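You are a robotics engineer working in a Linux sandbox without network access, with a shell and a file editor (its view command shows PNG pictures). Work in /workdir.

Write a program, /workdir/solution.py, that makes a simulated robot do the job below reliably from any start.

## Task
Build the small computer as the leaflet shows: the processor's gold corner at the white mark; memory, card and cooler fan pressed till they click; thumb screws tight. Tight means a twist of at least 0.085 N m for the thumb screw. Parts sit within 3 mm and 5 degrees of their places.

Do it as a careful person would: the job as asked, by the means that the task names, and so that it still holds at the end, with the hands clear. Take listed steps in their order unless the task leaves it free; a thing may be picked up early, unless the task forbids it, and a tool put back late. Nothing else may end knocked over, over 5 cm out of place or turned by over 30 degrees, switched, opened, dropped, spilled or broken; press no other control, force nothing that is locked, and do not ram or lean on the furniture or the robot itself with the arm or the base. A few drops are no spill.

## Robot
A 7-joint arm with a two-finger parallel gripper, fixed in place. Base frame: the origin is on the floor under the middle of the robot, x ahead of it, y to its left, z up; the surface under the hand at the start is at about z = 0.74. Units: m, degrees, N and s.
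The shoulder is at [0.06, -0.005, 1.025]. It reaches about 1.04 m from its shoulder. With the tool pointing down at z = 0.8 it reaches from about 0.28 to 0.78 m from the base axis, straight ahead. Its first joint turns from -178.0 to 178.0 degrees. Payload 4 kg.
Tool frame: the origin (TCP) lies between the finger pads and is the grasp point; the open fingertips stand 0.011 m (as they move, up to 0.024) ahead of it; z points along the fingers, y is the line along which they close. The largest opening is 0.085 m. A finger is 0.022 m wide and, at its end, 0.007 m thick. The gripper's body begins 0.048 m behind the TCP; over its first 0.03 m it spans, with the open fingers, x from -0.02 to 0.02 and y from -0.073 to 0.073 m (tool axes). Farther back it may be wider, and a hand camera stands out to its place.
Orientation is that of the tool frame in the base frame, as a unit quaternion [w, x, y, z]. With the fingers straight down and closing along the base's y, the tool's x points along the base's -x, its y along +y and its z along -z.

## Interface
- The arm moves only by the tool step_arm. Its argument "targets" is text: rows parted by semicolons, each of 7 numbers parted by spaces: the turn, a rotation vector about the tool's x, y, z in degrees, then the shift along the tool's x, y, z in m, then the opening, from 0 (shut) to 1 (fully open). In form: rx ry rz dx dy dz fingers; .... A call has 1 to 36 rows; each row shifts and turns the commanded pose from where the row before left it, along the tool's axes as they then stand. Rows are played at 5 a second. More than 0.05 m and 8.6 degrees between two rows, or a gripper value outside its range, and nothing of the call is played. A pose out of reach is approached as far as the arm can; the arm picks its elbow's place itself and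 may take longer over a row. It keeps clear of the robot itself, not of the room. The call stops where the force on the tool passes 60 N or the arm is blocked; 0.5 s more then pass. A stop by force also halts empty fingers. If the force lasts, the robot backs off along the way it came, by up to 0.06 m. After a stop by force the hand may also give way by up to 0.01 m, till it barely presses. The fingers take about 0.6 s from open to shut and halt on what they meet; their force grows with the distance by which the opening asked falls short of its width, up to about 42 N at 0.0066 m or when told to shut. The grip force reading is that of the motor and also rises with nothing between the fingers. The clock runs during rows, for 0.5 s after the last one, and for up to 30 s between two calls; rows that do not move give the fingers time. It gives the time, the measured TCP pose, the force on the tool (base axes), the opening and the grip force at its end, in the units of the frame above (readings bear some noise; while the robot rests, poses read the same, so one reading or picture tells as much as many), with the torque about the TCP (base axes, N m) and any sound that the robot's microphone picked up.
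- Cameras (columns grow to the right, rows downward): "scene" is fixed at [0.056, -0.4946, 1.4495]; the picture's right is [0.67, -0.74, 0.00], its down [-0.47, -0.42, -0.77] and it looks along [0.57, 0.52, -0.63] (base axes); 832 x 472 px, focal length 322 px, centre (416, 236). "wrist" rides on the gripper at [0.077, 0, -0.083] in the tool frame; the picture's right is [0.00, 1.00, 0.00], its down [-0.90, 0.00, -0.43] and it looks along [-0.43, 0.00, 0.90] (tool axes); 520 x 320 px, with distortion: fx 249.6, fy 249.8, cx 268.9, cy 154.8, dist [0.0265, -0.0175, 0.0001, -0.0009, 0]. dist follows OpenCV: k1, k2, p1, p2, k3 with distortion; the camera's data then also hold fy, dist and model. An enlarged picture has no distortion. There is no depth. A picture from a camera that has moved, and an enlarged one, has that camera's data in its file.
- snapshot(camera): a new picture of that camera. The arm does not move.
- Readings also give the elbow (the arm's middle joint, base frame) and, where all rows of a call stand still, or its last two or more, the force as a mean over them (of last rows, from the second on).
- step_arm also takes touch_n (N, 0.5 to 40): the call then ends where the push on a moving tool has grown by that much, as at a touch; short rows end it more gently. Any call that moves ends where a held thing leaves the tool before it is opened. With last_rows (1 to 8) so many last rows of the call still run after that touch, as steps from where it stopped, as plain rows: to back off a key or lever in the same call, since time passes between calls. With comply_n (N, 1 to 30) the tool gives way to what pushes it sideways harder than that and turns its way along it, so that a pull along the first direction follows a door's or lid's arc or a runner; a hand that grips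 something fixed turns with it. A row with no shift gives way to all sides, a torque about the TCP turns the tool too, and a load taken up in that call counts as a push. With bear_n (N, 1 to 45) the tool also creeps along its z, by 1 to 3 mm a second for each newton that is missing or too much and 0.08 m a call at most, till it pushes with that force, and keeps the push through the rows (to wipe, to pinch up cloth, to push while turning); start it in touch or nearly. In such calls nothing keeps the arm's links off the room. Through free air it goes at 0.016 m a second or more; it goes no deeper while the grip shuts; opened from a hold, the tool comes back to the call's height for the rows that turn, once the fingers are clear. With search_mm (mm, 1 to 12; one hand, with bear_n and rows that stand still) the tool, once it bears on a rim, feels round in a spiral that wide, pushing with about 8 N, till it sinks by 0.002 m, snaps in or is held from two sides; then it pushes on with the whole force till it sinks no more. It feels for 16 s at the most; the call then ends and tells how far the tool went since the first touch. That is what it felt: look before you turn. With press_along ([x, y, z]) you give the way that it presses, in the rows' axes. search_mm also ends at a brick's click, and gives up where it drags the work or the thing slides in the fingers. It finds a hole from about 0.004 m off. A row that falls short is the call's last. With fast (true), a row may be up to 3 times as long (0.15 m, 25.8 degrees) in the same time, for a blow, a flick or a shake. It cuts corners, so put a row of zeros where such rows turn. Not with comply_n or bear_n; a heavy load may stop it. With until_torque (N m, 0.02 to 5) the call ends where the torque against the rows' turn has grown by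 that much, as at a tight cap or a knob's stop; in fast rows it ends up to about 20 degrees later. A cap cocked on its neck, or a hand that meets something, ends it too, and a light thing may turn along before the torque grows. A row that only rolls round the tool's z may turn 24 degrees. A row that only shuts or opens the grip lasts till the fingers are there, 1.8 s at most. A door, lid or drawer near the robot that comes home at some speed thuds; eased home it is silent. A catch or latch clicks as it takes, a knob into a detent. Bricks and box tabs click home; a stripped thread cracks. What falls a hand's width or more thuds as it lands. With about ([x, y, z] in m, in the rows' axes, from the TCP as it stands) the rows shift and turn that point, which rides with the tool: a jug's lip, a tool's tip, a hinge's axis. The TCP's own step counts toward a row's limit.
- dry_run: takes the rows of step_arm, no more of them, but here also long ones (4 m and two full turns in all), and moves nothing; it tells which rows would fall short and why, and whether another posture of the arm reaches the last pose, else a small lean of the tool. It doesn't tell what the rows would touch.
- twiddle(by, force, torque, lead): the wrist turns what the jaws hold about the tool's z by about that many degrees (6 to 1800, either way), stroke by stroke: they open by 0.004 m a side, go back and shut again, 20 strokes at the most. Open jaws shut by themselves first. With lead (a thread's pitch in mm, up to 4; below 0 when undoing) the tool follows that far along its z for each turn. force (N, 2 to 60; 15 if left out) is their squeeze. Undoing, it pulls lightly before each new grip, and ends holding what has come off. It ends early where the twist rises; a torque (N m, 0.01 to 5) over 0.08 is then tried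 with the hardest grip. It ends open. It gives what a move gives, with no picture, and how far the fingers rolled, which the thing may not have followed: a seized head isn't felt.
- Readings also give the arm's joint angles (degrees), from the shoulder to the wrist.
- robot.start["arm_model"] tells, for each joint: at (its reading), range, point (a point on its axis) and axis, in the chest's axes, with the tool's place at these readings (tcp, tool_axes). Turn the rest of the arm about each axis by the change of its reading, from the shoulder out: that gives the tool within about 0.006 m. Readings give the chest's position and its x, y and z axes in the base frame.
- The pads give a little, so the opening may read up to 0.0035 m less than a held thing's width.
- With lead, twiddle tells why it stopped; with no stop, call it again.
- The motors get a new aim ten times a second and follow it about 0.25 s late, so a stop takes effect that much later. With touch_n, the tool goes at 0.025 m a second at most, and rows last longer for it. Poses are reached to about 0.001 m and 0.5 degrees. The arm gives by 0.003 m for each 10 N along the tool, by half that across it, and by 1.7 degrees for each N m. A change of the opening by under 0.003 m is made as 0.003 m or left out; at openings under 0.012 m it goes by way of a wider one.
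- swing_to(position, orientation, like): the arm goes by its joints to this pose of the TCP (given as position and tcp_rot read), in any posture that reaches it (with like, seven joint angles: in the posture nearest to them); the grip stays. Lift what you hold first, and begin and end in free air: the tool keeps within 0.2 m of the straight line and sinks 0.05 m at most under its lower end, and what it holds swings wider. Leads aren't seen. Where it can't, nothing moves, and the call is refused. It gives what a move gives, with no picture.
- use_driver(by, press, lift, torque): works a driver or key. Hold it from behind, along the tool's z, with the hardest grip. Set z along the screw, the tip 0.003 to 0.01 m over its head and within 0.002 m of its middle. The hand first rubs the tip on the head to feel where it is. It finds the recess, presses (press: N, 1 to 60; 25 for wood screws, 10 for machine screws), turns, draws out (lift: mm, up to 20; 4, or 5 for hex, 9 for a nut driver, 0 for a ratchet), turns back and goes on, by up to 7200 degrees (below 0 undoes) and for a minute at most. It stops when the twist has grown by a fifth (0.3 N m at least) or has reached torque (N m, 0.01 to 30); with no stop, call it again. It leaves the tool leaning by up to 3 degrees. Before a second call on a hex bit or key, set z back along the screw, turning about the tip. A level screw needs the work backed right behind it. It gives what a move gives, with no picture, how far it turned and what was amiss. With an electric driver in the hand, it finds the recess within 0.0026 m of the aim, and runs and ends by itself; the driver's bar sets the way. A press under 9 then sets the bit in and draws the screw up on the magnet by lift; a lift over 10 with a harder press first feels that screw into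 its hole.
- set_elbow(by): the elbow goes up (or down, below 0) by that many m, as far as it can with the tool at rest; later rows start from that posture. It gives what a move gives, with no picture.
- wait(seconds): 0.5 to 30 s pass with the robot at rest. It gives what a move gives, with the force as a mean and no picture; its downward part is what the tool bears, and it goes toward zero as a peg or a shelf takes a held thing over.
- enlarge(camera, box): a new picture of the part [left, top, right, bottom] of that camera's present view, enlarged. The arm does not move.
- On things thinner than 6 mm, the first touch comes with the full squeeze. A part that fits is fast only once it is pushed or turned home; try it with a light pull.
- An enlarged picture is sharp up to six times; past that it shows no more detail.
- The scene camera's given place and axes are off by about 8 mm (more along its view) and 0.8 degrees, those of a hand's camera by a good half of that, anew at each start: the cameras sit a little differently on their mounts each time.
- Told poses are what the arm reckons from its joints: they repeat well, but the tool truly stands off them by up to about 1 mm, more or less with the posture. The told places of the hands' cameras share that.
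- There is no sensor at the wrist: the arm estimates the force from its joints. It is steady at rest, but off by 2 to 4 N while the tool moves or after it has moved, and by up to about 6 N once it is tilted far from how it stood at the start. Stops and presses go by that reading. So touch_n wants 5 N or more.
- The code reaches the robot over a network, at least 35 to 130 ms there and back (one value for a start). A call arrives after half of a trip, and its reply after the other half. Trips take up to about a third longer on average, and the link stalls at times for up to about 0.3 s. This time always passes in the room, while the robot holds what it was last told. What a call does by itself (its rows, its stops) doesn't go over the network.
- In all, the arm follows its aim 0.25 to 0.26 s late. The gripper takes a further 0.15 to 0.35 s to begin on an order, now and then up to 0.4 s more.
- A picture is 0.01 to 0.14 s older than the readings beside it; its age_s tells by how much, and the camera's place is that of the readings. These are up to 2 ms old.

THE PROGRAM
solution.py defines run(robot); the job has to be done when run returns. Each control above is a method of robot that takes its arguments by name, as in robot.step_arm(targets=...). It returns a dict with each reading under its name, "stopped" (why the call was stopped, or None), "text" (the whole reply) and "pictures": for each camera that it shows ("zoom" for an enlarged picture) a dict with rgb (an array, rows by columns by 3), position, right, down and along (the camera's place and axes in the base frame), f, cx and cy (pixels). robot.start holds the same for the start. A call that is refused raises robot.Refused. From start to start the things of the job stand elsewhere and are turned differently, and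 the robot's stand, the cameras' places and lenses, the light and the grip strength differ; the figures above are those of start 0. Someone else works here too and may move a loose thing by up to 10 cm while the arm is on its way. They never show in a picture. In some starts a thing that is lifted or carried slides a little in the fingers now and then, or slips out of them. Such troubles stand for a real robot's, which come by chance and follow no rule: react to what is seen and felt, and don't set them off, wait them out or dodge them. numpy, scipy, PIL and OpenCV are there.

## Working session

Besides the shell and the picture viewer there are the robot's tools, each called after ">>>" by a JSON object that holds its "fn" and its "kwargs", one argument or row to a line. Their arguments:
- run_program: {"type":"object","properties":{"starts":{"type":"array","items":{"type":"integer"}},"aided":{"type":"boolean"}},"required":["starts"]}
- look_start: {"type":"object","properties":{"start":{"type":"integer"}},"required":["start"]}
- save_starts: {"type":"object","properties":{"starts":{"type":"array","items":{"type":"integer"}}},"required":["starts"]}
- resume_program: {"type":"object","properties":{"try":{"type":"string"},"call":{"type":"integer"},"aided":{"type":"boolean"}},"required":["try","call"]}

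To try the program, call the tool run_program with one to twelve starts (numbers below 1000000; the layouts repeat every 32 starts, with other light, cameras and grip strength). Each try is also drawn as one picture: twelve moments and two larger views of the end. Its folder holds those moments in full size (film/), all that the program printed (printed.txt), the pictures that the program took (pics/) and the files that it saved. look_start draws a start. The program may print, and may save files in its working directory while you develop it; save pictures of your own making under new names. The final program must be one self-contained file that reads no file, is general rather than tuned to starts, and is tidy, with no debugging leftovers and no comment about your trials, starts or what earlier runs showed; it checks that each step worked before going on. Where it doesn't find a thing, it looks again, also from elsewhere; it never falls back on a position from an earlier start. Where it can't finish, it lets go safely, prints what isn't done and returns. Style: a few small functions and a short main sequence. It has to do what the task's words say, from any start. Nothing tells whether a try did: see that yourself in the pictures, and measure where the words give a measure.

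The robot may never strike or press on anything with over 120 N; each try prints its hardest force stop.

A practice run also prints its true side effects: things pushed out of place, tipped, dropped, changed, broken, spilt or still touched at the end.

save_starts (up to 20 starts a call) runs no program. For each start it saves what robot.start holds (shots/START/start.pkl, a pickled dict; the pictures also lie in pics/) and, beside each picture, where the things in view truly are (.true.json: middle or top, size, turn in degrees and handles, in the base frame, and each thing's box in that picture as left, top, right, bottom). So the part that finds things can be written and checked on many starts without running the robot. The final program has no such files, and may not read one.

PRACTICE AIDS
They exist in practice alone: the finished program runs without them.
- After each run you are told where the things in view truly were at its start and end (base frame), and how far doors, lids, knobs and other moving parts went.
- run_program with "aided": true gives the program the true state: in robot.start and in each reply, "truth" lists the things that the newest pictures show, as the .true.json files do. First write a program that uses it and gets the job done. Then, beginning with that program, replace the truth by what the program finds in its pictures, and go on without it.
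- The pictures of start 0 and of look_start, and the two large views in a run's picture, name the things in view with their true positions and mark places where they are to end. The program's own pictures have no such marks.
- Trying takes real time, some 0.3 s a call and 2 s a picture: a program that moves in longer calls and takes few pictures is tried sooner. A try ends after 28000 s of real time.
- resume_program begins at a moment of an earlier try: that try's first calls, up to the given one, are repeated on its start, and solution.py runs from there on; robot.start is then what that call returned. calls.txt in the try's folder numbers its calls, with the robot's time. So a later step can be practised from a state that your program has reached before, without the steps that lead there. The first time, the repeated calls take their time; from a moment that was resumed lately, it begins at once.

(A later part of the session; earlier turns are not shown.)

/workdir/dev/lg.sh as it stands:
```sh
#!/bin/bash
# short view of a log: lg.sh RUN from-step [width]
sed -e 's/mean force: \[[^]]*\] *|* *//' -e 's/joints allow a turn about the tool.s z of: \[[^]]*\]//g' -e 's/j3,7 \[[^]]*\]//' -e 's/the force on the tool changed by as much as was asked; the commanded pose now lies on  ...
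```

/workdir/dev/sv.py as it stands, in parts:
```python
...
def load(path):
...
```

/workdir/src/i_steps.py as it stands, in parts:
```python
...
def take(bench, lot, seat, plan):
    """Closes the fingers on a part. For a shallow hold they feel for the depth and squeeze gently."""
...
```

>>> {"fn": "run_program", "kwargs": {
  "starts": [3,4,6,10,11,12,13,7],
  "aided": true
}}

```text
start 3: the program ran to its end; ended at 1732 s after 738 calls; force stops 1, the hardest at 60 N; side effects: none; picture: runs/025_start3/film.png
truly, at the start (base frame, m): small mainboard middle [0.254, 0.658, 0.768], turned -41.0 degrees; new processor middle [0.188, 0.381, 0.756], turned -25.0 degrees; small heatsink middle [0.165, 0.515, 0.757], turned 174.0 degrees; slim power unit middle [0.644, 0.361, 0.761], turned -134.0 degrees; twin drive cage middle [0.713, 0.221, 0.763], turned -59.0 degrees; small hard drive middle [0.796, 0.176, 0.78], turned -12.0 degrees; small hard drive middle [0.829, 0.169, 0.78], turned -12.0 degrees; white case fan middle [0.596, -0.063, 0.77], turned -47.0 degrees; thumb screw middle [0.307, 0.289, 0.763], turned -60.0 degrees; thumb screw middle [0.328, 0.253, 0.763], turned -60.0 degrees; thumb screw middle [0.349, 0.217, 0.763], turned -60.0 degrees; cooler fan middle [0.054, 0.664, 0.747], turned 8.0 degrees; blue memory module middle [0.529, 0.077, 0.76], turned -74.0 degrees; blue memory module middle [0.56, 0.086, 0.76], turned -74.0 degrees; network card middle [0.373, 0.144, 0.769], turned -33.0 degrees; small computer case middle [0.433, 0.372, 0.775], turned -45.0 degrees
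truly, at the end (base frame, m): small mainboard middle [0.391, 0.427, 0.77], turned -45.0 degrees; small heatsink middle [0.414, 0.431, 0.782], turned -45.0 degrees; slim power unit middle [0.534, 0.302, 0.769], turned -45.0 degrees; twin drive cage middle [0.485, 0.351, 0.779], turned -45.0 degrees; small hard drive middle [0.488, 0.371, 0.794], turned -45.0 degrees; small hard drive middle [0.506, 0.354, 0.794], turned -45.0 degrees; white case fan middle [0.414, 0.279, 0.778], turned -45.0 degrees; thumb screw middle [0.442, 0.307, 0.765], turned -75.0 degrees; thumb screw middle [0.477, 0.404, 0.765], turned -42.0 degrees; thumb screw middle [0.282, 0.427, 0.765], turned -20.0 degrees; cooler fan middle [0.414, 0.431, 0.801], turned -45.0 degrees; blue memory module middle [0.369, 0.397, 0.775], turned -45.0 degrees; blue memory module middle [0.353, 0.381, 0.775], turned -45.0 degrees; network card middle [0.375, 0.498, 0.784], turned -45.0 degrees; small computer case middle [0.433, 0.372, 0.775], turned -45.0 degrees; screw stand middle [0.328, 0.253, 0.748], turned -60.0 degrees

start 4: the program ran to its end; ended at 1505 s after 623 calls; force stops 0; side effects: none; picture: runs/025_start4/film.png
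truly, at the start (base frame, m): small mainboard middle [0.331, 0.62, 0.768], turned -27.0 degrees; new processor middle [0.298, 0.346, 0.756], turned -68.0 degrees; small heatsink middle [0.219, 0.46, 0.757], turned 14.0 degrees; slim power unit middle [0.713, 0.279, 0.761], turned -45.0 degrees; twin drive cage middle [0.78, 0.214, 0.763], turned -64.0 degrees; small hard drive middle [0.818, 0.109, 0.78], turned -77.0 degrees; small hard drive middle [0.826, 0.076, 0.78], turned -77.0 degrees; white case fan middle [0.724, 0.011, 0.77], turned 121.0 degrees; thumb screw middle [0.378, 0.293, 0.763], turned -48.0 degrees; thumb screw middle [0.406, 0.262, 0.763], turned -48.0 degrees; thumb screw middle [0.435, 0.231, 0.763], turned -48.0 degrees; cooler fan middle [0.155, 0.556, 0.747], turned -159.0 degrees; blue memory module middle [0.592, 0.045, 0.76], turned -24.0 degrees; blue memory module middle [0.604, 0.074, 0.76], turned -24.0 degrees; network card middle [0.475, 0.127, 0.769], turned -70.0 degrees; screw stand middle [0.406, 0.262, 0.748], turned -48.0 degrees
truly, at the end (base frame, m): small mainboard middle [0.462, 0.428, 0.77], turned -45.0 degrees; small heatsink middle [0.485, 0.431, 0.782], turned 135.0 degrees; slim power unit middle [0.605, 0.303, 0.769], turned -45.0 degrees; twin drive cage middle [0.556, 0.351, 0.779], turned -45.0 degrees; small hard drive middle [0.559, 0.371, 0.794], turned -45.0 degrees; small hard drive middle [0.577, 0.354, 0.794], turned -45.0 degrees; white case fan middle [0.484, 0.279, 0.778], turned -45.0 degrees; thumb screw middle [0.353, 0.427, 0.765], turned -55.0 degrees; thumb screw middle [0.548, 0.404, 0.765], turned -48.0 degrees; thumb screw middle [0.512, 0.307, 0.765], turned -44.0 degrees; cooler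 fan middle [0.157, 0.556, 0.747], turned -176.0 degrees; blue memory module middle [0.44, 0.397, 0.775], turned -45.0 degrees; blue memory module middle [0.424, 0.381, 0.775], turned -45.0 degrees; network card middle [0.45, 0.491, 0.786], turned -42.0 degrees; small computer case middle [0.503, 0.372, 0.775], turned -45.0 degrees; screw stand middle [0.406, 0.262, 0.748], turned -48.0 degrees
LOST 5 cooler fan it was not found again
LOST 6 card it was not found again

start 6: the program ran to its end; ended at 1546 s after 634 calls; force stops 0; side effects: none; picture: runs/025_start6/film.png
truly, at the start (base frame, m): small mainboard middle [0.339, 0.532, 0.768], turned -53.0 degrees; new processor middle [0.288, 0.295, 0.756], turned -31.0 degrees; small heatsink middle [0.209, 0.414, 0.757], turned -51.0 degrees; slim power unit middle [0.67, 0.157, 0.761], turned -41.0 degrees; twin drive cage middle [0.84, 0.2, 0.763], turned 59.0 degrees; small hard drive middle [0.721, 0.052, 0.78], turned -51.0 degrees; small hard drive middle [0.742, 0.025, 0.78], turned -51.0 degrees; white case fan middle [0.679, -0.099, 0.77], turned -174.0 degrees; thumb screw middle [0.338, 0.222, 0.763], turned -32.0 degrees; thumb screw middle [0.373, 0.2, 0.763], turned -32.0 degrees; thumb screw middle [0.409, 0.177, 0.763], turned -32.0 degrees; cooler fan middle [0.142, 0.528, 0.747], turned 37.0 degrees; blue memory module middle [0.572, -0.019, 0.76], turned -76.0 degrees; blue memory module middle [0.603, -0.011, 0.76], turned -76.0 degrees; network card middle [0.457, 0.107, 0.769], turned -51.0 degrees; processor rest middle [0.288, 0.295, 0.747], turned -31.0 degrees
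truly, at the end (base frame, m): small mainboard middle [0.463, 0.356, 0.77], turned -45.0 degrees; new processor middle [0.486, 0.359, 0.763], turned -45.0 degrees; small heatsink middle [0.493, 0.373, 0.785], turned 166.0 degrees; slim power unit middle [0.605, 0.231, 0.769], turned -45.0 degrees; twin drive cage middle [0.556, 0.28, 0.779], turned -45.0 degrees; small hard drive middle [0.56, 0.301, 0.794], turned -45.0 degrees; small hard drive middle [0.576, 0.282, 0.794], turned -45.0 degrees; white case fan middle [0.485, 0.208, 0.778], turned -45.0 degrees; thumb screw middle [0.354, 0.356, 0.765], turned -21.0 degrees; thumb screw middle [0.548, 0.333, 0.765], turned -21.0 degrees; thumb screw middle [0.513, 0.235, 0.765], turned -56.0 degrees; cooler fan middle [0.492, 0.372, 0.804], turned 76.0 degrees; blue memory module middle [0.44, 0.324, 0.775], turned -45.0 degrees; blue memory module middle [0.425, 0.309, 0.775], turned -45.0 degrees; network card middle [0.446, 0.426, 0.784], turned -45.0 degrees; small computer case middle [0.504, 0.301, 0.775], turned -45.0 degrees

start 10: the program ran to its end; ended at 1588 s after 651 calls; force stops 0; side effects: none; picture: runs/025_start10/film.png
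truly, at the start (base frame, m): small mainboard middle [0.28, 0.742, 0.768], turned -36.0 degrees; new processor middle [0.189, 0.495, 0.756], turned -20.0 degrees; small heatsink middle [0.137, 0.612, 0.757], turned 137.0 degrees; slim power unit middle [0.607, 0.382, 0.761], turned -41.0 degrees; twin drive cage middle [0.765, 0.371, 0.763], turned 119.0 degrees; small hard drive middle [0.675, 0.251, 0.78], turned -33.0 degrees; small hard drive middle [0.704, 0.233, 0.78], turned -33.0 degrees; white case fan middle [0.753, 0.161, 0.77], turned -152.0 degrees; cooler fan middle [0.045, 0.695, 0.747], turned 152.0 degrees; blue memory module middle [0.461, 0.213, 0.76], turned -76.0 degrees; blue memory module middle [0.492, 0.221, 0.76], turned -76.0 degrees; network card middle [0.38, 0.329, 0.769], turned -63.0 degrees; memory stand middle [0.476, 0.217, 0.746], turned -76.0 degrees; drive stand middle [0.689, 0.242, 0.751], turned 57.0 degrees; card stand middle [0.383, 0.338, 0.746], turned 27.0 degrees
truly, at the end (base frame, m): small mainboard middle [0.391, 0.568, 0.77], turned -45.0 degrees; small heatsink middle [0.414, 0.57, 0.782], turned 135.0 degrees; slim power unit middle [0.534, 0.444, 0.769], turned -45.0 degrees; twin drive cage middle [0.485, 0.492, 0.779], turned -45.0 degrees; small hard drive middle [0.488, 0.513, 0.794], turned -45.0 degrees; small hard drive middle [0.507, 0.495, 0.794], turned -45.0 degrees; white case fan middle [0.414, 0.419, 0.778], turned -45.0 degrees; thumb screw middle [0.442, 0.448, 0.765], turned -82.0 degrees; thumb screw middle [0.477, 0.545, 0.765], turned -53.0 degrees; thumb screw middle [0.282, 0.568, 0.765], turned -24.0 degrees; cooler fan middle [0.414, 0.57, 0.801], turned 135.0 degrees; blue memory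 module middle [0.369, 0.537, 0.775], turned -45.0 degrees; blue memory module middle [0.478, 0.217, 0.755], turned -76.0 degrees; network card middle [0.375, 0.638, 0.784], turned -45.0 degrees; small computer case middle [0.433, 0.513, 0.775], turned -45.0 degrees; card stand middle [0.383, 0.337, 0.746], turned 27.0 degrees
LOST 8 memory it was not found again

start 11: the program ran to its end; ended at 1518 s after 628 calls; force stops 0; side effects: none; picture: runs/025_start11/film.png
truly, at the start (base frame, m): small mainboard middle [0.643, 0.429, 0.768], turned -85.0 degrees; new processor middle [0.471, 0.298, 0.756], turned -64.0 degrees; small heatsink middle [0.48, 0.443, 0.757], turned 163.0 degrees; slim power unit middle [0.67, -0.052, 0.761], turned -85.0 degrees; twin drive cage middle [0.653, -0.162, 0.763], turned -90.0 degrees; small hard drive middle [0.712, -0.232, 0.78], turned -76.0 degrees; small hard drive middle [0.72, -0.265, 0.78], turned -76.0 degrees; white case fan middle [0.587, -0.286, 0.77], turned -94.0 degrees; thumb screw middle [0.457, 0.116, 0.763], turned -92.0 degrees; cooler fan middle [0.495, 0.528, 0.747], turned -89.0 degrees; blue memory module middle [0.462, -0.094, 0.76], turned -102.0 degrees; blue memory module middle [0.493, -0.101, 0.76], turned -102.0 degrees; network card middle [0.42, 0.046, 0.769], turned -128.0 degrees; memory stand middle [0.478, -0.098, 0.746], turned -102.0 degrees; drive stand middle [0.716, -0.248, 0.751], turned 14.0 degrees; card stand middle [0.429, 0.047, 0.746], turned -38.0 degrees
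truly, at the end (base frame, m): small mainboard middle [0.629, 0.226, 0.77], turned -90.0 degrees; small heatsink middle [0.647, 0.212, 0.782], turned -90.0 degrees; slim power unit middle [0.642, 0.037, 0.769], turned -90.0 degrees; twin drive cage middle [0.641, 0.105, 0.779], turned -90.0 degrees; small hard drive middle [0.658, 0.118, 0.794], turned -90.0 degrees; small hard drive middle [0.657, 0.092, 0.794], turned -90.0 degrees; white case fan middle [0.539, 0.105, 0.778], turned -90.0 degrees; thumb screw middle [0.579, 0.104, 0.765], turned -121.0 degrees; thumb screw middle [0.673, 0.148, 0.765], turned -118.0 degrees; thumb screw middle [0.552, 0.302, 0.765], turned -102.0 degrees; cooler fan middle [0.647, 0.212, 0.801], turned -180.0 degrees; blue memory module middle [0.591, 0.219, 0.775], turned -90.0 degrees; blue memory module middle [0.569, 0.219, 0.775], turned -90.0 degrees; network card middle [0.667, 0.287, 0.784], turned -90.0 degrees; small computer case middle [0.619, 0.157, 0.775], turned -90.0 degrees; screw stand middle [0.458, 0.158, 0.748], turned -92.0 degrees

start 12: the program ran to its end; ended at 1445 s after 570 calls; force stops 0; side effects: none; picture: runs/025_start12/film.png
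truly, at the start (base frame, m): small mainboard middle [0.289, 0.697, 0.768], turned -47.0 degrees; new processor middle [0.227, 0.378, 0.756], turned -29.0 degrees; small heatsink middle [0.185, 0.51, 0.757], turned -164.0 degrees; slim power unit middle [0.631, 0.336, 0.761], turned -41.0 degrees; twin drive cage middle [0.633, 0.19, 0.763], turned -26.0 degrees; small hard drive middle [0.703, 0.147, 0.78], turned -52.0 degrees; small hard drive middle [0.724, 0.12, 0.78], turned -52.0 degrees; white case fan middle [0.82, 0.263, 0.77], turned 167.0 degrees; thumb screw middle [0.297, 0.327, 0.763], turned -36.0 degrees; thumb screw middle [0.331, 0.302, 0.763], turned -36.0 degrees; thumb screw middle [0.365, 0.278, 0.763], turned -36.0 degrees; cooler fan middle [0.06, 0.564, 0.747], turned 78.0 degrees; blue memory module middle [0.481, 0.114, 0.76], turned -32.0 degrees; blue memory module middle [0.498, 0.141, 0.76], turned -32.0 degrees; network card middle [0.391, 0.212, 0.769], turned -61.0 degrees; screw stand middle [0.331, 0.302, 0.748], turned -36.0 degrees
truly, at the end (base frame, m): small mainboard middle [0.392, 0.498, 0.77], turned -45.0 degrees; new processor middle [0.32, 0.444, 0.758], turned -45.0 degrees; small heatsink middle [0.414, 0.501, 0.78], turned -45.0 degrees; slim power unit middle [0.534, 0.373, 0.769], turned -45.0 degrees; twin drive cage middle [0.486, 0.421, 0.779], turned -45.0 degrees; small hard drive middle [0.633, 0.242, 0.745], turned -38.0 degrees; small hard drive middle [0.506, 0.425, 0.794], turned -45.0 degrees; white case fan middle [0.414, 0.35, 0.778], turned -45.0 degrees; thumb screw middle [0.283, 0.498, 0.765], turned -24.0 degrees; thumb screw middle [0.477, 0.474, 0.765], turned -55.0 degrees; thumb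 screw middle [0.442, 0.377, 0.765], turned -46.0 degrees; cooler fan middle [0.414, 0.501, 0.799], turned 45.0 degrees; blue memory module middle [0.369, 0.467, 0.775], turned -45.0 degrees; blue memory module middle [0.354, 0.451, 0.775], turned -45.0 degrees; network card middle [0.375, 0.568, 0.784], turned -45.0 degrees; small computer case middle [0.433, 0.443, 0.775], turned -45.0 degrees
LOST 3 processor it was not found again
LOST 13 drive it was not found again

start 13: the program ran to its end; ended at 1523 s after 602 calls; force stops 0; side effects: none; picture: runs/025_start13/film.png
truly, at the start (base frame, m): small mainboard middle [0.566, 0.285, 0.768], turned -114.0 degrees; new processor middle [0.372, 0.139, 0.756], turned -100.0 degrees; small heatsink middle [0.3, 0.216, 0.757], turned -178.0 degrees; slim power unit middle [0.51, -0.263, 0.761], turned 87.0 degrees; twin drive cage middle [0.453, -0.435, 0.763], turned 125.0 degrees; small hard drive middle [0.636, -0.341, 0.78], turned -66.0 degrees; small hard drive middle [0.65, -0.372, 0.78], turned -66.0 degrees; white case fan middle [0.792, -0.393, 0.77], turned -72.0 degrees; thumb screw middle [0.331, 0.013, 0.763], turned -105.0 degrees; thumb screw middle [0.32, -0.028, 0.763], turned -105.0 degrees; thumb screw middle [0.309, -0.068, 0.763], turned -105.0 degrees; cooler fan middle [0.384, 0.353, 0.747], turned -75.0 degrees; blue memory module middle [0.365, -0.29, 0.76], turned -102.0 degrees; blue memory module middle [0.396, -0.297, 0.76], turned -102.0 degrees; network card middle [0.34, -0.145, 0.769], turned -85.0 degrees; processor rest middle [0.372, 0.139, 0.747], turned -100.0 degrees
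truly, at the end (base frame, m): small mainboard middle [0.529, 0.025, 0.77], turned -90.0 degrees; small heatsink middle [0.547, 0.011, 0.782], turned -90.0 degrees; slim power unit middle [0.541, -0.164, 0.769], turned -90.0 degrees; twin drive cage middle [0.541, -0.095, 0.779], turned -90.0 degrees; small hard drive middle [0.557, -0.082, 0.794], turned -90.0 degrees; small hard drive middle [0.557, -0.107, 0.794], turned -90.0 degrees; white case fan middle [0.44, -0.095, 0.778], turned -90.0 degrees; thumb screw middle [0.479, -0.096, 0.765], turned -121.0 degrees; thumb screw middle [0.573, -0.052, 0.765], turned -87.0 degrees; thumb screw middle [0.451, 0.102, 0.765], turned -99.0 degrees; cooler fan middle [0.547, 0.011, 0.801], turned -90.0 degrees; blue memory module middle [0.491, 0.019, 0.775], turned -90.0 degrees; blue memory module middle [0.469, 0.019, 0.775], turned -90.0 degrees; network card middle [0.567, 0.087, 0.784], turned -90.0 degrees; small computer case middle [0.519, -0.043, 0.775], turned -90.0 degrees; card stand middle [0.345, -0.137, 0.746], turned 5.0 degrees

start 7: the program ran to its end; ended at 1426 s after 688 calls; force stops 0; side effects: none; picture: runs/025_start7/film.png
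truly, at the start (base frame, m): small mainboard middle [0.289, 0.627, 0.768], turned -41.0 degrees; new processor middle [0.267, 0.325, 0.756], turned -59.0 degrees; small heatsink middle [0.262, 0.451, 0.757], turned 126.0 degrees; slim power unit middle [0.73, -0.054, 0.761], turned 173.0 degrees; twin drive cage middle [0.684, 0.193, 0.763], turned 115.0 degrees; small hard drive middle [0.821, 0.258, 0.78], turned -53.0 degrees; small hard drive middle [0.842, 0.231, 0.78], turned -53.0 degrees; white case fan middle [0.555, 0.016, 0.77], turned -29.0 degrees; thumb screw middle [0.353, 0.279, 0.763], turned -61.0 degrees; thumb screw middle [0.374, 0.243, 0.763], turned -61.0 degrees; thumb screw middle [0.394, 0.206, 0.763], turned -61.0 degrees; cooler fan middle [0.091, 0.518, 0.747], turned 79.0 degrees; blue memory module middle [0.59, 0.062, 0.76], turned -44.0 degrees; blue memory module middle [0.612, 0.085, 0.76], turned -44.0 degrees; network card middle [0.426, 0.15, 0.769], turned -43.0 degrees; card stand middle [0.425, 0.159, 0.746], turned 47.0 degrees
truly, at the end (base frame, m): small mainboard middle [0.462, 0.427, 0.77], turned -45.0 degrees; small heatsink middle [0.485, 0.431, 0.782], turned 135.0 degrees; slim power unit middle [0.604, 0.303, 0.769], turned -45.0 degrees; twin drive cage middle [0.086, 0.574, 0.763], turned 74.0 degrees; small hard drive middle [0.821, 0.258, 0.78], turned -53.0 degrees; small hard drive middle [0.842, 0.231, 0.78], turned -53.0 degrees; white case fan middle [0.485, 0.278, 0.778], turned -45.0 degrees; thumb screw middle [0.353, 0.28, 0.763], turned -61.0 degrees; thumb screw middle [0.548, 0.404, 0.765], turned -43.0 degrees; thumb screw middle [0.353, 0.427, 0.765], turned -51.0 degrees; cooler fan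 middle [0.485, 0.431, 0.801], turned 45.0 degrees; blue memory module middle [0.439, 0.396, 0.776], turned -45.0 degrees; blue memory module middle [0.424, 0.381, 0.775], turned -45.0 degrees; network card middle [0.445, 0.498, 0.784], turned -45.0 degrees; small computer case middle [0.503, 0.372, 0.775], turned -45.0 degrees; screw stand middle [0.374, 0.243, 0.748], turned -61.0 degrees
LOST 10 cage it was not found again
```

```bash
cd /workdir; for s in 3 4 6 7 10 11 12 13; do echo "-- $s"; grep -e TROUBLE -e UNWIND -e DUMP -e "plan ('" -e "^END" -e "heard: \(thud\|crack\)" runs/025_start$s/log.txt | sed -e 's/ F \[.*STOP/ STOP/' -e 's/mean force.*heard/heard/' | cut -c1-150; done; dev/lg.sh 025_start6 4 170 | sed '/== step 6/q' | grep -v "   p "
```

```text
-- 3
TROUBLE Trouble('it does not go into its place') call 397
END real 1892 cpu 132
-- 4
TROUBLE Slipped('it slipped out of the fingers') call 213
   DUMP 1 cooler fan ([0.157, 0.556, 0.747], 0)
TROUBLE Trouble('it does not click') call 295
   DUMP 2 card ([0.45, 0.491, 0.786], 18)
TROUBLE Trouble('the fingers met something') call 406
END real 1670 cpu 117
-- 6
   plan ('TABLE', array([0., 0., 1.])) hold [  0.   -15.01  47.84] [-0.   -0.5  -0.87] lean 30 30 [42. 22. 54.] cpu 0.3
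END real 1735 cpu 122
-- 7
TROUBLE Trouble('it does not go into its place') call 397
   plan ('TABLE', array([0., 0., 1.])) hold [  0.   -20.    46.71] [-0.  0. -1.] lean 0 0 [42. 22. 54.] cpu 0.3
  c638 1352s go<travel<insert 32  [107.1 578.6 886.5] STOP stopped in row 5: the held thing left the tool; the commanded pose is now the measured one 
TROUBLE Slipped('it slipped out of the fingers') call 638
   DUMP 1 cage ([0.086, 0.574, 0.763], 0)
END real 1553 cpu 109
-- 10
UNWIND [173.9, -50.5, 127.7, 98.4, 48.0, 55.8, 39.4]
UNWIND [169.9, -35.6, 115.6, 76.9, 32.1, 86.2, 52.9]
TROUBLE Trouble('the robot refused: it found no way there; nothing moved') call 389
UNWIND [172.2, -46.8, 124.1, 95.4, 43.7, 61.7, 42.7]
   DUMP 1 memory ([0.478, 0.217, 0.755], 90)
   plan ('TABLE', array([0., 0., 1.])) hold [  0.   -16.11  48.04] [-0.   -0.38 -0.92] lean 22 22 [42. 22. 54.] cpu 0.4
END real 1725 cpu 118
-- 11
TROUBLE Trouble('it is not where it was') call 418
END real 1677 cpu 122
-- 12
TROUBLE Slipped('it slipped out of the fingers') call 153
   DUMP 1 processor ([0.32, 0.444, 0.758], 147)
  c524 1374s go<travel<insert 20  [565.6 319.4 921.5] STOP stopped in row 10: the held thing left the tool; the commanded pose is now the measured one
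TROUBLE Slipped('it slipped out of the fingers') call 524
   DUMP 2 drive ([0.633, 0.242, 0.745], 90)
END real 1598 cpu 105
-- 13
   plan ('TABLE', array([0., 0., 1.])) hold [-0.   -4.24 60.47] [ 0.    0.61 -0.79] lean 38 38 [60. 20. 72.] cpu 2.1
END real 1654 cpu 122
== step 4 heatsink after call 190
 fit#79 inspect d [ 0.59 -0.19 0. 0. 0. -0.13] m 0.87
 colour_errors [1.]
 cost 4.53
 plan mainboard hold [ 0. 0. 32.6] [ 0. 0 -1.] lean 0 0 [54. 16. 66.]
 fit#80 approach d [ 0.65 -0.13 0.43 0. 0. -0.01] m 0.77
 c196 644s go<take 14 {'touch_n': 8} [209.8 413.8 777.2] F [1.9, -0.3, -0.4] w 66.4 g 0.0 
felt [-0.52 0.26 0.13 -0.11 0.31 0.26]
 c204 654s grip<take 3 [209.9 413.5 772.9] F [0.0, 0.4, -1.7] w 54.0 g 43.5 
 c205 656s shift<take 8 [209.6 413.6 798.3] F [-0.1, -0.9, -3.5] w 54.0 g 43.6 
held [ 0.41 0.03 0. 0.33 0. -0.31] 0.82
 fit#84 measure_host d [-0.11 -0.35 -0.66 0 0 0.02] m 0.68
 c214 677s shift<lower<insert 20 {'touch_n': 7} [484.7 359.4 798.5] F [0.1, 0.7, -1.0] w 54.0 g 43.6 STOP stopped in row 20: TOUCH 
depth [-0.62 0.6 1.33 0.05 0.07 -0.13]
then [-0.62 0.6 1.33 0.05 0.07 -0.13]
 c215 679s grip<release 3 [484.7 359.4 798.5] F [0.4, 1.0, -1.4] w 58.0 g 0.0 
 fit#85 measure_host d [ 0.17 0.28 -0.66 0. 0. -0.06] m 0.68
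result [-0.1 0.31 0. 0 0 -0.01] 0.82 askew [ 0.12 0.31 0.7 -0.03 -0.15 0 ] 0.87
== step 5 cooler fan after call 221
 fit#88 inspect d [-1.08 0.18 0 0. 0 -0.36] m 0.95
 colour_errors [1.]
 cost 5.22
 plan heatsink hold [0 0. 25.39] [ 0. 0 -1.] lean 0 0 [50. 11. 62.]
 fit#89 approach d [-0.02 -0.43 -0.47 0 0 -0.03] m 0.9
 c227 702s go<take 16 {'touch_n': 8} [142.4 527.3 769.2] F [0.7, 2.0, -2.9] w 62.0 g 0.1 
felt [ 0.3 0.13 -0.29 -0.04 -0.25 -0.17]
 c233 710s grip<take 3 [142.7 526.8 765.3] F [-0.2, 1.1, 1.2] w 50.0 g 43.6 
 c234 712s shift<take 8 [142.7 527. 790. ] F [-1.1, 0.3, -2.7] w 50.0 g 43.6 
held [-1.04 0.02 0. -0.23 0. -0.12] 0.76
 fit#93 measure_host d [0 -0.33 -0.23 0. 0 0.03] m 0.65
 c247 731s shift<lower<insert 12 {'touch_n': 7} [486.9 359.1 820. ] F [0.9, 1.3, -0.6] w 50.0 g 43.0 STOP stopped in row 11: TOUCH 
depth [ 0.24 0.28 1.64 -0.15 -0.31 -0.05]
 c248 732s shift<press<lower 5 [487.2 359.4 819.9] F [-0.3, 0.9, 4.0] w 50.0 g 43.8 
 p [ 0.77 -0.19 1.53] [-1.26 0.1 6.34]
 c249 734s shift<press<lower 5 [487.1 359.5 819.8] F [-0.4, 0.7, 8.0] w 50.0 g 43.6 
 p [ 0.87 -0.03 1.43] [-1.37 0.04 10.3 ]
 c250 736s shift<press<lower 5 [486.9 359.5 819.7] F [0.0, 0.7, 12.3] w 50.0 g 43.6 
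 p [0.77 0.08 1.32] [-1.14 -0.2 14.81]
 c251 737s shift<press<lower 6 [486.9 359.5 819.6] F [-1.3, 0.1, 20.0] w 50.0 g 43.6 
 p [0.83 0.11 1.22] [-2.45 0.17 22.33]
 c252 739s shift<press<lower 5 [486.8 359.5 819.5] F [-0.6, 0.4, 24.2] w 50.0 g 44.2 
 p [0.9 0.13 1.12] [-1.77 0. 26.62]
 c253 740s shift<press<lower 4 [486.7 359.1 819.7] F [-0.3, 1.4, 25.3] w 50.0 g 43.8 
 p [ 0.62 -0.13 1.31] [-0.88 0.52 27.74]
 c254 742s shift<press<lower 4 [486.4 358.8 819.7] F [0.8, 1.7, 25.9] w 50.0 g 43.9 
 p [ 0.26 -0.13 1.31] [ 0.34 0.11 28.31]
 c255 744s shift<press<lower 8 [486.8 359.1 820.2] F [0.3, 1.1, 0.6] w 50.0 g 43.6 
then [ 0.18 0.26 1.83 -0.05 -0.36 -0.05]
 c256 745s grip<release 3 [486.7 358.7 819.6] F [0.7, 0.6, -1.9] w 54.8 g 0.1 
 c266 762s shift<press_from_above 13 {'touch_n': 6} [486. 358.5 833.7] F [0.0, 1.6, -1.3] w 0.0 g 33.7 STOP stopped in row 12: TOUCH 
top [-0.03 -0.63 -1.02 -0.14 0.56 0.1 ]
 c267 764s shift<press<press_from_above 5 [486. 358.7 833.6] F [-0.5, 1.1, 1.5] w 0.0 g 33.4 
 p [0.73 0.06 0.92] [-0.18 2.18 2.86]
 c268 766s shift<press<press_from_above 5 [485.7 358.6 833.4] F [0.0, 0.9, 6.1] w 0.0 g 34.1 
 p [0.55 0.18 0.72] [0.09 1.63 7.41]
 c269 767s shift<press<press_from_above 5 [485.8 358.7 833.3] F [-1.1, 0.0, 10.9] w 0.0 g 33.9 
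 p [0.69 0.19 0.62] [-1.34 1.61 12.21]
 c270 769s shift<press<press_from_above 6 [485.6 358.6 833.2] F [-2.1, -0.4, 16.8] w 0.0 g 33.6 
 p [0.62 0.27 0.52] [-2.37 1.95 18.15]
 c271 771s shift<press<press_from_above 6 [485.4 358.3 833.1] F [-1.5, -0.4, 24.3] w 0.0 g 33.6 
 p [0.39 0.17 0.42] [-1.88 1.57 25.67]
 c272 772s shift<press<press_from_above 6 [485.2 358.2 832.1] F [-2.3, -2.8, 30.9] w 0.0 g 33.6 | heard: snap
 p [ 0.26 0.27 -0.58] [-4.02 0.35 32.1 ]
 c273 775s shift<press<press_from_above 8 [485.4 358.6 832.5] F [0.8, -0.4, 1.2] w 0.0 g 34.1 
top [-0.53 -0.27 0.18 -0.08 0.41 0.1 ] True
 c274 777s shift<press_from_above 7 [484.7 358.1 857. ] F [-1.6, 0.7, -1.3] w 0.0 g 32.1 
 fit#94 measure_host d [ 0.26 0.24 -0.38 0. 0. 0.01] m 0.65
result [ 0.12 0.63 0 0 0 0.12] 0.65 askew [ 0.02 0.65 -0.62 0.13 -0.57 0.05] 0.71
== step 6 card after call 279
```

```bash
cd /workdir && cat > dev/track.py <<'EOF'
# track.py RUN name : prints truth whenever it changes
import pickle,sys,numpy as np
T=pickle.load(open(f'/workdir/runs/{sys.argv[1]}/truth.pkl','rb')); last=[]
for n in sorted(T):
    for t in T[n]:
        if sys.argv[2] in t['name']:
            v=np.r_[1000*np.array(t['centre']),t.get('turn',0),t['tilt']]
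            if not any(np.abs(v-l).max()<1.5 for l in last): last.append(v); print(n,v.round(0).astype(int).tolist(),end='; ')
print()
EOF
python - <<'EOF'
import pickle
T=pickle.load(open('/workdir/runs/025_start6/truth.pkl','rb')); print(T[max(T)][0])
EOF
python dev/track.py 025_start6 heatsink | cut -c1-900; grep "== step" runs/025_start6/log.txt | cut -c1-45 | tr '\n' ';'
```

```text
{'name': 'small mainboard', 'centre': [0.463, 0.356, 0.77], 'size': [0.17, 0.17, 0.028], 'yaw': -45.0, 'tilt': 0, 'foot_top_z': [0.756, 0.784]}
1 [209, 414, 757, 0, 0]; 205 [209, 414, 782, 0, 0]; 206 [486, 359, 817, 0, 0]; 212 [485, 358, 799, 0, 0]; 214 [485, 359, 782, 0, 0]; 446 [494, 373, 785, 0, 5]; 
== step 0 mainboard after call 42 cpu 15;== step 1 thumb screw after call 82 cpu 28;== step 2 thumb screw after call 121 cpu 32;== step 3 processor after call 156 cpu 36;== step 4 heatsink after call 190 cpu 42;== step 5 cooler fan after call 221 cpu 51;== step 6 card after call 279 cpu 56;== step 7 memory after call 333 cpu 61;== step 8 memory after call 371 cpu 66;== step 9 power unit after call 404 cpu 74;== step 10 cage after call 433 cpu 82;== step 11 thumb screw after call 486 cpu 96;== step 12 case fan after call 518 cpu 102;== step 13 drive after call 556 cpu 107;== step 14 drive after call 586 cpu 115;
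```

```bash
cd /workdir && sed -i "s/t.get('turn',0)/t.get('yaw',0)/" dev/track.py; grep -E "^  c4(3[3-9]|4[0-8]) |plan \('" runs/025_start6/log.txt | sed -e 's/mean force.*//' -e 's/ M \[[^]]*\]//' | cut -c1-170; python - <<'EOF'
import pickle
T=pickle.load(open('/workdir/runs/025_start6/truth.pkl','rb'))
for n in range(434,450):
    print(n,[(t['name'][-8:],t['centre'],t['yaw'],t['tilt']) for t in T.get(n,[]) if 'heatsink' in t['name'] or 'cage' in t['name']])
EOF
```

```text
  c434 1038s go<travel<inspect 16  [ 715.5  216.1 1044.6] F [-0.2, -0.2, -4.6] w 85.2 g 0.0 j3,7 [17.9, 10.0]  
   plan ('TABLE', array([0., 0., 1.])) hold [  0.   -15.01  47.84] [-0.   -0.5  -0.87] lean 30 30 [42. 22. 54.] cpu 0.3
  c436 1045s go<travel<approach 25  [838.1 201.7 845.1] F [-0.8, 1.9, -1.7] w 74.4 g 0.0 j3,7 [42.3, -48.8]  
  c438 1047s go<move<take 3  [839.1 201.3 834.7] F [-0.9, 1.9, -2.6] w 54.4 g 0.1 j3,7 [42.5, -49.7]  
  c439 1050s go<take<move_part 11 {'touch_n': 8} [839.6 200.1 791.6] F [1.1, -0.5, -3.3] w 54.4 g 0.0 j3,7 [42.0, -50.3]  
  c440 1051s go<move<align 3  [839.7 200.1 787.2] F [-0.4, 1.5, -1.1] w 54.4 g 0.1 j3,7 [42.1, -51.1]  
  c441 1052s go<move<align 3  [839.6 200.  787.3] F [0.0, 0.6, -2.6] w 54.4 g 0.0 j3,7 [41.6, -50.2]  
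  c442 1053s go<move<align 3  [839.4 201.2 787.3] F [-0.2, 0.5, -3.1] w 54.4 g 0.0 j3,7 [41.9, -51.0]  
  c443 1054s go<move<align 3  [839.4 200.4 787.4] F [-0.6, 1.4, -2.6] w 54.4 g 0.0 j3,7 [42.1, -51.1]  
  c444 1057s grip<take<move_part 3  [839.4 200.4 788.1] F [-0.3, -0.6, -0.3] w 42.0 g 43.6 j3,7 [41.7, -50.4]  
  c445 1059s shift<take<move_part 8  [839.5 200.6 812.7] F [1.2, 0.5, -2.6] w 42.0 g 43.6 j3,7 [41.6, -49.9]  joints allow a turn about the tool's z of: [130.0, -240.0]
  c446 1067s go<travel<insert 36  [346.2 487.6 885.7] F [0.5, 1.3, -3.3] w 42.0 g 43.8 j3,7 [-8.9, 61.6]  joints allow a turn about the tool's z of: [260.0, -150.0]
  c447 1071s go<travel<insert 20  [209.2 625.3 806. ] F [1.4, 1.6, -2.3] w 42.0 g 44.0 j3,7 [-27.3, 102.2]  
434 [('heatsink', [0.486, 0.359, 0.782], 135.0, 0), ('ive cage', [0.84, 0.2, 0.763], 59.0, 0)]
435 [('heatsink', [0.486, 0.359, 0.782], 135.0, 0), ('ive cage', [0.84, 0.2, 0.763], 59.0, 0)]
436 [('heatsink', [0.486, 0.359, 0.782], 135.0, 0), ('ive cage', [0.84, 0.2, 0.763], 59.0, 0)]
437 [('heatsink', [0.486, 0.359, 0.782], 135.0, 0), ('ive cage', [0.84, 0.2, 0.763], 59.0, 0)]
438 [('heatsink', [0.486, 0.359, 0.782], 135.0, 0), ('ive cage', [0.84, 0.2, 0.763], 59.0, 0)]
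439 [('heatsink', [0.486, 0.359, 0.782], 135.0, 0), ('ive cage', [0.84, 0.2, 0.763], 59.0, 0)]
440 [('heatsink', [0.486, 0.359, 0.782], 135.0, 0), ('ive cage', [0.84, 0.2, 0.763], 59.0, 0)]
441 [('heatsink', [0.486, 0.359, 0.782], 135.0, 0), ('ive cage', [0.84, 0.2, 0.763], 59.0, 0)]
442 [('heatsink', [0.486, 0.359, 0.782], 135.0, 0), ('ive cage', [0.84, 0.2, 0.763], 59.0, 0)]
443 [('heatsink', [0.486, 0.359, 0.782], 135.0, 0), ('ive cage', [0.84, 0.2, 0.763], 59.0, 0)]
444 [('heatsink', [0.486, 0.359, 0.782], 135.0, 0), ('ive cage', [0.84, 0.2, 0.763], 59.0, 0)]
445 [('heatsink', [0.486, 0.359, 0.782], 135.0, 0), ('ive cage', [0.84, 0.2, 0.788], 59.0, 0)]
446 [('heatsink', [0.494, 0.373, 0.785], 167.0, 5), ('ive cage', [0.344, 0.479, 0.862], -155.0, 17)]
447 [('heatsink', [0.494, 0.373, 0.785], 167.0, 5), ('ive cage', [0.206, 0.626, 0.78], -104.0, 11)]
448 [('heatsink', [0.494, 0.373, 0.785], 167.0, 5), ('ive cage', [0.206, 0.626, 0.78], -104.0, 11)]
449 [('heatsink', [0.494, 0.373, 0.785], 167.0, 5), ('ive cage', [0.206, 0.626, 0.78], -104.0, 11)]
```

```bash
cd /workdir && grep -E "^  c3(7[6-9]|8[0-9]|9[0-5]) |UNWIND|TROUBLE|== step 8" runs/025_start10/log.txt | sed -e 's/mean force.*//' -e 's/ M \[[^]]*\]//' -e 's/joints allow.*//' -e 's/ F \[[^]]*\]//' | cut -c1-190; grep -E "set_elbow|swing" runs/025_start10/log.txt | sed -e 's/mean force.*//' -e 's/ M \[[^]]*\]//' -e 's/joints allow.*//' -e 's/ F \[[^]]*\]//' | cut -c1-150;  grep -o "^  c[0-9]* .*j3,7 \[[^,]*" runs/025_start10/log.txt | awk '{v=substr($NF,2); if (v-l>25||l-v>25) {printf "%s %s:%s ",$1,$3,v; l=v}}' | cut -c1-1500
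```

```text
== step 8 memory after call 372 cpu 66
  c377 958s go<move<take 3  [491.5 220.9 834.3] w 17.2 g 0.0 j3,7 [129.2, 43.3]  
  c378 960s go<take<move_part 11 {'touch_n': 8} [492.4 221.2 793.8] w 17.2 g 0.0 j3,7 [130.1, 38.6]  
  c379 962s go<move<align 3  [491.9 221.1 789.3] w 17.2 g 0.0 j3,7 [130.3, 38.1]  
  c380 963s go<move<align 3  [492.  221.1 789.3] w 17.2 g 0.0 j3,7 [130.0, 38.7]  
  c381 964s go<move<align 3  [492.3 221.2 790.8] w 17.2 g 0.0 j3,7 [130.0, 38.3]  
  c382 965s go<move<align 3  [491.8 221.3 789.4] w 17.2 g 0.1 j3,7 [130.1, 38.2]  
  c383 966s go<move<align 3  [491.9 221.3 789.5] w 17.2 g 0.0 j3,7 [130.1, 38.2]  
  c384 968s go<move<align 3  [493.1 221.  790.5] w 17.2 g 0.1 j3,7 [130.0, 38.8]  
  c385 969s go<move<align 3  [492.  221.2 789.6] w 17.2 g 0.0 j3,7 [130.2, 38.0]  
  c386 970s grip<take<move_part 3  [492.  221.2 789.6] w 4.8 g 41.0 j3,7 [130.2, 38.0]  
  c387 973s shift<take<move_part 8  [492.1 221.  814.9] w 4.8 g 40.2 j3,7 [127.7, 39.4]  
UNWIND [173.9, -50.5, 127.7, 98.4, 48.0, 55.8, 39.4]
  c388 975s go<unwind<travel 9  [ 492.1  221.5 1045.1] w 4.8 g 40.6 j3,7 [115.6, 52.9]  
UNWIND [169.9, -35.6, 115.6, 76.9, 32.1, 86.2, 52.9]
  c389 976s go<unwind<travel 3  [ 492.2  221.5 1044.9] w 4.8 g 40.6 j3,7 [115.7, 52.9]  
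TROUBLE Trouble('the robot refused: it found no way there; nothing moved') call 389
  c390 984s shift<let_go<install 36 {'touch_n': 8} [493.4 221.2 868.7] w 4.8 g 40.9 j3,7 [123.9, 43.2]  
  c391 988s shift<let_go<install 18 {'touch_n': 8} [493.9 221.1 797.5] w 4.8 g 40.6 j3,7 [129.1, 38.6] STOP stopped in row 17: the force on the tool changed by as much as was asked; the comm
  c392 990s grip<release<let_go 3  [494.  221.1 797.5] w 12.8 g 0.0 j3,7 [129.1, 38.5]  
  c393 992s shift<release<let_go 7  [493.9 220.9 822.5] w 12.8 g 0.0 j3,7 [126.7, 39.9]  
  c394 994s shift<let_go<install 7  [494.2 221.3 862.9] w 12.8 g 0.1 j3,7 [124.1, 42.7]  
UNWIND [172.2, -46.8, 124.1, 95.4, 43.7, 61.7, 42.7]
  c395 996s go<unwind<travel 8  [ 493.9  220.8 1045.1] w 85.1 g 0.0 j3,7 [115.4, 52.8]  
  c2 8s swing_to 1  [ 416.8  130.1 1094.4] w 85.1 g 0.2 j3,7 [-21.3, 16.5]  
  c396 1002s swing_to 1  [ 285.8  330.7 1100. ] w 85.1 g 0.1 j3,7 [-3.9, -0.6]  
c1 go<move<find_case:-61.8 c2 swing_to:-21.3 c19 go<move<calibrate_camera:-55.0 c45 go<travel<approach:-28.2 c101 twiddle:27.2 c103 twiddle:-9.2 c135 twiddle:21.4 c145 go<travel<inspect:-19.0 c312 go<travel<inspect:6.1 c375 go<travel<approach:128.6 c396 swing_to:-3.9 c464 go<travel<insert:-33.2 c474 go<travel<approach:20.9 c486 go<travel<insert:-7.4 c529 twiddle:34.7 c531 twiddle:-4.0 c554 go<travel<insert:-32.1 c596 go<travel<insert:-6.5 
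```

```bash
cd /workdir && f(){ dev/lg.sh $1 $2 150 | sed "/== step $(($2+1))/q" | grep -v -e "shift<press" -e inspect -e "colour_err" -e "grip<" -e cost -e "go<take" -e "shift<take"; }; f 025_start3 7 | head -42; echo; f 025_start7 7 | head -24
```

```text
== step 7 memory after call 438
 c440 1051s set_elbow 1 {'by': 0.2} [ 375.3 31.7 1044.7] F [0.5, 1.7, 0.0] w 85.1 g 0.0 out of reach, approached as far as the arm can: row 1
 plan mainboard hold [ 0. 0. 41.95] [ 0. 0 -1.] lean 0 0 [ 5. 14. 17.]
 fit#139 approach d [ 0.03 -0.14 -0.13 0 0 0.01] m 0.87
felt [ 0.58 0.44 -0.18 -0.21 -0.28 0.33]
held [ 0.11 0.05 0 -0.17 0 0.05] 0.64
 fit#143 measure_host d [-0.61 0.42 -0.09 0 0 -0.14] m 0.7
 c462 1089s shift<lower<insert 16 {'touch_n': 7} [368.7 397.2 811.2] F [0.6, 0.1, 1.9] w 4.9 g 41.2 STOP stopped in row 10: TOUCH 
depth [ 0.31 1.09 9.27 0.1 -0.04 0 ]
 p [ 1.07 -0.39 8.68] [ 1.04 -1.5 4.22]
 p [ 0.9 -0.73 7.98] [ 1.49 -0.96 8.21]
 p [ 0.95 -0.31 5.28] [ 0.91 -1.11 10.03]
 p [ 0.85 -0.31 5.28] [ 0.99 -1.93 14.84]
 p [ 0.95 -0.33 4.78] [-0.99 -1.61 22.43]
 p [ 0.82 -0.61 4.58] [-2.29 -1.06 29.59]
then [ 0.46 0.75 4.68 0.32 0.05 0 ]
top [ 0.91 0.32 -4.02 0. 0. -0.06]
 p [ 0.25 -0.4 4.02] [-0.1 -0.98 3.8 ]
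 p [ 0.19 -0.22 4.32] [ 0.37 -0.85 8.56]
 p [ 0.54 -0.24 4.32] [-0.06 -0.62 15.27]
 p [ 0.69 -0.37 4.02] [-0.83 -1.31 21.39]
 p [ 3.21 -0.79 3.83] [ 0.28 -2.3 28.23]
 p [-0.3 0.1 -0.98] [-0.27 -2.2 36.17]
top [-0.78 -0.1 0.98 -0.08 1.08 0.09] True
 fit#144 measure_host d [ 0.2 -0.17 -0.08 0 0. 0.04] m 0.67
result [-0.09 0.03 0 0. 0 -0.01] 0.85 askew [-0.02 0.18 -0.47 0.73 -1.37 0.52] 0.91
== step 8 memory after call 490

== step 7 memory after call 454
 plan mainboard hold [ 0. 0. 41.95] [ 0. 0 -1.] lean 0 0 [ 5. 14. 17.]
 fit#141 approach d [-0.6 0.56 -0.41 0. 0 -0.01] m 0.85
felt [ 0.32 0.17 0.04 -0.04 -0.11 -0.05]
held [ 0.36 -0.08 0 -0.54 0. 0.01] 0.77
 fit#145 measure_host d [-0.44 0.48 0.38 0 0 -0.03] m 0.67
 c482 1087s shift<lower<insert 16 {'touch_n': 7} [439.7 396.4 810.7] F [-1.0, 0.6, 3.6] w 4.7 g 40.3 STOP stopped in row 9: TOUCH 
depth [ 0.25 0.63 8.99 -0.2 0.28 -0.13]
 p [ 0.67 -0.28 8.69] [ 0.36 -0.45 6.38]
 p [ 0.74 -0.25 8.09] [0.36 0.72 9.58]
 p [ 0.58 -0.19 5.19] [ 1.04 -0.45 11.27]
 p [ 0.65 -0.12 4.99] [-0.93 -0.5 17.75]
 p [ 0.72 -0.17 4.79] [-1.71 -0.28 24. ]
 p [ 0.69 -0.21 4.79] [-2.71 -1.01 28.77]
then [ 0.13 0.63 4.79 0.1 0.16 -0.24]
top [ 0.95 0.55 -4.32 -0.24 0.27 -0.06]
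 p [ 0.56 -0.5 4.42] [ 0.27 -0.05 1.76]
 p [ 0.93 -0.55 4.32] [-0.03 -0.83 6.19]
 p [ 1.04 -0.54 4.32] [-0.41 -0.73 10.5 ]
 p [ 1.2 -0.65 4.12] [-0.5 -0.56 16.16]
 p [ 1.23 -0.62 4.03] [-1.12 -1.26 22.51]
 p [ 1.05 -0.61 4.03] [-0.65 -1.32 29.79]
 p [ 0.71 -0.68 3.23] [-1.41 -2.5 38.37]
 p [ 0.01 0 -1.26] [-0.53 -3.55 38.89]
```

```bash
cd /workdir && cat > dev/st1.sh <<'EOF'
#!/bin/bash
# st1.sh RUN STEP [width]: one step, very short
dev/lg.sh $1 $2 ${3:-150} | sed "/== step $(($2+1))/q" | grep -v -e "shift<press" -e inspect -e "colour_err" -e "grip<" -e "^ cost" -e "go<take.*[^H] *$" -e "shift<take" -e "shift<lower" -e "shift<insert" -e measure_host -e set_elbow
EOF
chmod +x dev/st1.sh; dev/st1.sh 025_start3 6 | grep -v "^ p " | head -30; echo; dev/st1.sh 025_start7 6 | grep -v "^ p "| head -16; echo; dev/st1.sh 025_start4 6 | head -40
```

```text
== step 6 card after call 242
 plan mainboard hold [0 0. 57.84] [ 0. 0. -1.] lean 2 0 [ 1.5 15. 13.5]
 fit#98 approach d [ 0.45 0.02 0.04 0 0. 0. ] m 0.66
felt [-0.41 -0.03 0.13 0.26 0.05 0.22]
held [ 0.26 -0.22 0 0.87 0. 0.25] 0.62
depth [ 0.45 -0.19 8.49 -0.29 -0.02 -0.14]
then [-0.07 1.62 6.69 -0.19 -0.07 -0.14]
depth [-0.15 1.81 6.69 0.07 -0.05 -0.09]
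then [-0.07 0.33 6.79 -0.28 -0.28 -0.09]
held [-0.29 -0.23 0. 0.89 0. 0.28] 0.62
depth [-0.32 0.42 6.39 0.07 -0.02 -0.07]
then [ 0.27 -1.17 6.69 -0.03 0.02 0.08]
held [-0.34 -0.31 0 0.55 0 0.51] 0.61
depth [ 0.38 0.37 6.58 -0.36 0.07 -0.23]
then [ 0.43 -0.86 6.68 -0.11 0.08 -0.23]
held [-0.35 -0.32 0 0.51 0 0.39] 0.63
depth [-0.23 0.15 6.49 -0.16 -0.06 0.21]
then [-0.29 -0.85 6.49 -0.1 -0.21 0.21]
held [-0.41 -0.24 0. 0.95 0. 0.32] 0.61
depth [-0.73 1.72 6.29 0.14 0.5 0.17]
then [0.2 0.74 6.39 0.29 0.56 0.17]
held [-0.52 -0.34 0 0.7 0 0.42] 0.61
depth [-0.15 -0.73 6.59 0.05 0.04 -0.16]
then [ 0.34 -0.6 6.49 -0.1 -0.02 -0.11]
held [-0.51 -0.35 0 0.83 0. 0.52] 0.5
depth [-0.95 0.62 10.4 0. 0.17 0.15]
 c395 975s lower<insert<put_down 4 {'bear_n': 9, 'search_mm': 3} [365.5 147.6 805.2] F [0.6, 0.4, 1.4] w 1.3 g 36.9 STOP stopped in row 4: it sank and
then [-2.09 -0.38 2.65 0.66 -0.06 0.16]
TROUBLE Trouble('it does not go into its place') call 397
 c399 982s shift<let_go 7 [365.6 148.3 870.6] F [-0.2, -0.1, -1.4] w 18.0 g 0.1 

== step 6 card after call 231
 plan mainboard hold [0 0. 57.84] [ 0. 0. -1.] lean 2 0 [ 1.5 15. 13.5]
 fit#100 approach d [ 0.71 0.69 0.26 0 0. 0.02] m 0.62
felt [-0.59 -0.68 -1.24 0 -0.16 -0.08]
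held [ 0.24 0.12 0 -0.2 0 -0.17] 0.73
depth [-0.38 -0.23 8.12 0.23 0.27 -0.08]
then [0.37 2.68 5.72 0.04 0.1 0.02]
depth [0.49 2.43 5.72 0.14 0.06 0.02]
then [ 0.83 -0.61 5.92 0.14 0.06 0.17]
held [-0.1 -0.02 0 0.32 0. 0.06] 0.63
depth [ 0.16 0.82 5.62 0.39 -0.02 -0.11]
then [ 0.25 -1.09 5.82 0.05 -0.25 -0.11]
held [-0.17 -0.03 0 0.23 0 0.16] 0.63
depth [ 0.52 0.13 5.72 0.18 -0.03 -0.04]
then [ 0.39 -0.68 5.52 0.01 0.17 -0.04]
held [-0.11 -0.04 0 0.4 0 0.07] 0.65

== step 6 card after call 227
 plan mainboard hold [0 0. 57.84] [ 0. 0. -1.] lean 2 0 [ 1.5 15. 13.5]
 fit#91 approach d [-0.31 -0.77 0.18 0 0. 0.11] m 0.57
felt [-0.27 0.1 0.28 0.16 -0.16 -0.04]
held [ 0.2 -0.15 -3.58 0.24 0 0.35] 0.75
depth [-0.42 0.09 6.16 -0.03 0.08 0.02]
 p [0.18 0.33 6.26] [ 0.81 -0.62 3.47]
 p [0.22 0.11 6.26] [ 0.9 -0.07 6.87]
 p [0.25 0.15 6.16] [-0.09 -0.09 11.21]
 p [ 0.97 -0.29 5.77] [-1.45 0.79 16. ]
 p [ 1.24 -0.3 5.77] [-3.46 0.89 21.87]
 p [ 1.65 -0.32 5.68] [-1.3 0.39 26.09]
 p [ 1.76 -0.46 5.59] [ 0.88 0.26 26.6 ]
 p [ 1.97 -0.4 5.6 ] [ 0.58 -0.05 29.15]
then [ 0.83 1.32 5.77 0.39 -0.1 0.02]
held [-0.68 -0.15 -5.77 -0.09 0. 0.3 ] 0.66
depth [-0.05 0.37 3.37 0.04 0.21 -0.02]
 p [0.64 0.05 3.27] [-0.19 -0.48 5.74]
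 p [0.62 0.12 3.27] [-0.79 -0.74 10.04]
 p [0.64 0.05 3.17] [-2.45 -0.41 14.99]
 p [0.74 0.27 3.17] [-3. -0.14 19.2 ]
 p [0.79 0.3 3.18] [-3.33 0. 25.07]
 p [0.95 0.22 3.08] [-3.51 0.71 27.78]
 p [ 0.98 -0.21 3.09] [-1.46 0.59 29.08]
then [ 0.31 -0.13 3.57 0.04 0.21 -0.02]
top [ 0.61 -0.52 3.78 -0.15 -0.06 -0.16]
 p [-0.62 -0.18 -5.88] [ 2.08 -0.22 0.6 ]
top [-0.17 -0.58 5.88 -0.19 -0.17 -0.16] False
top [-0.24 0.19 4.18 0.15 0.06 0.06]
top [-0.23 0.34 3.98 0. 0 0.06] False
TROUBLE Trouble('it does not click') call 295
 c297 816s shift<let_go 7 [440.6 501.8 893.6] F [-0.6, -2.4, -1.0] w 13.0 g 0.1 
 DUMP 2 card ([0.45, 0.491, 0.786], 18)
LOST card SystemError('it was not found again') call 309
== step 7 memory after call 309
```

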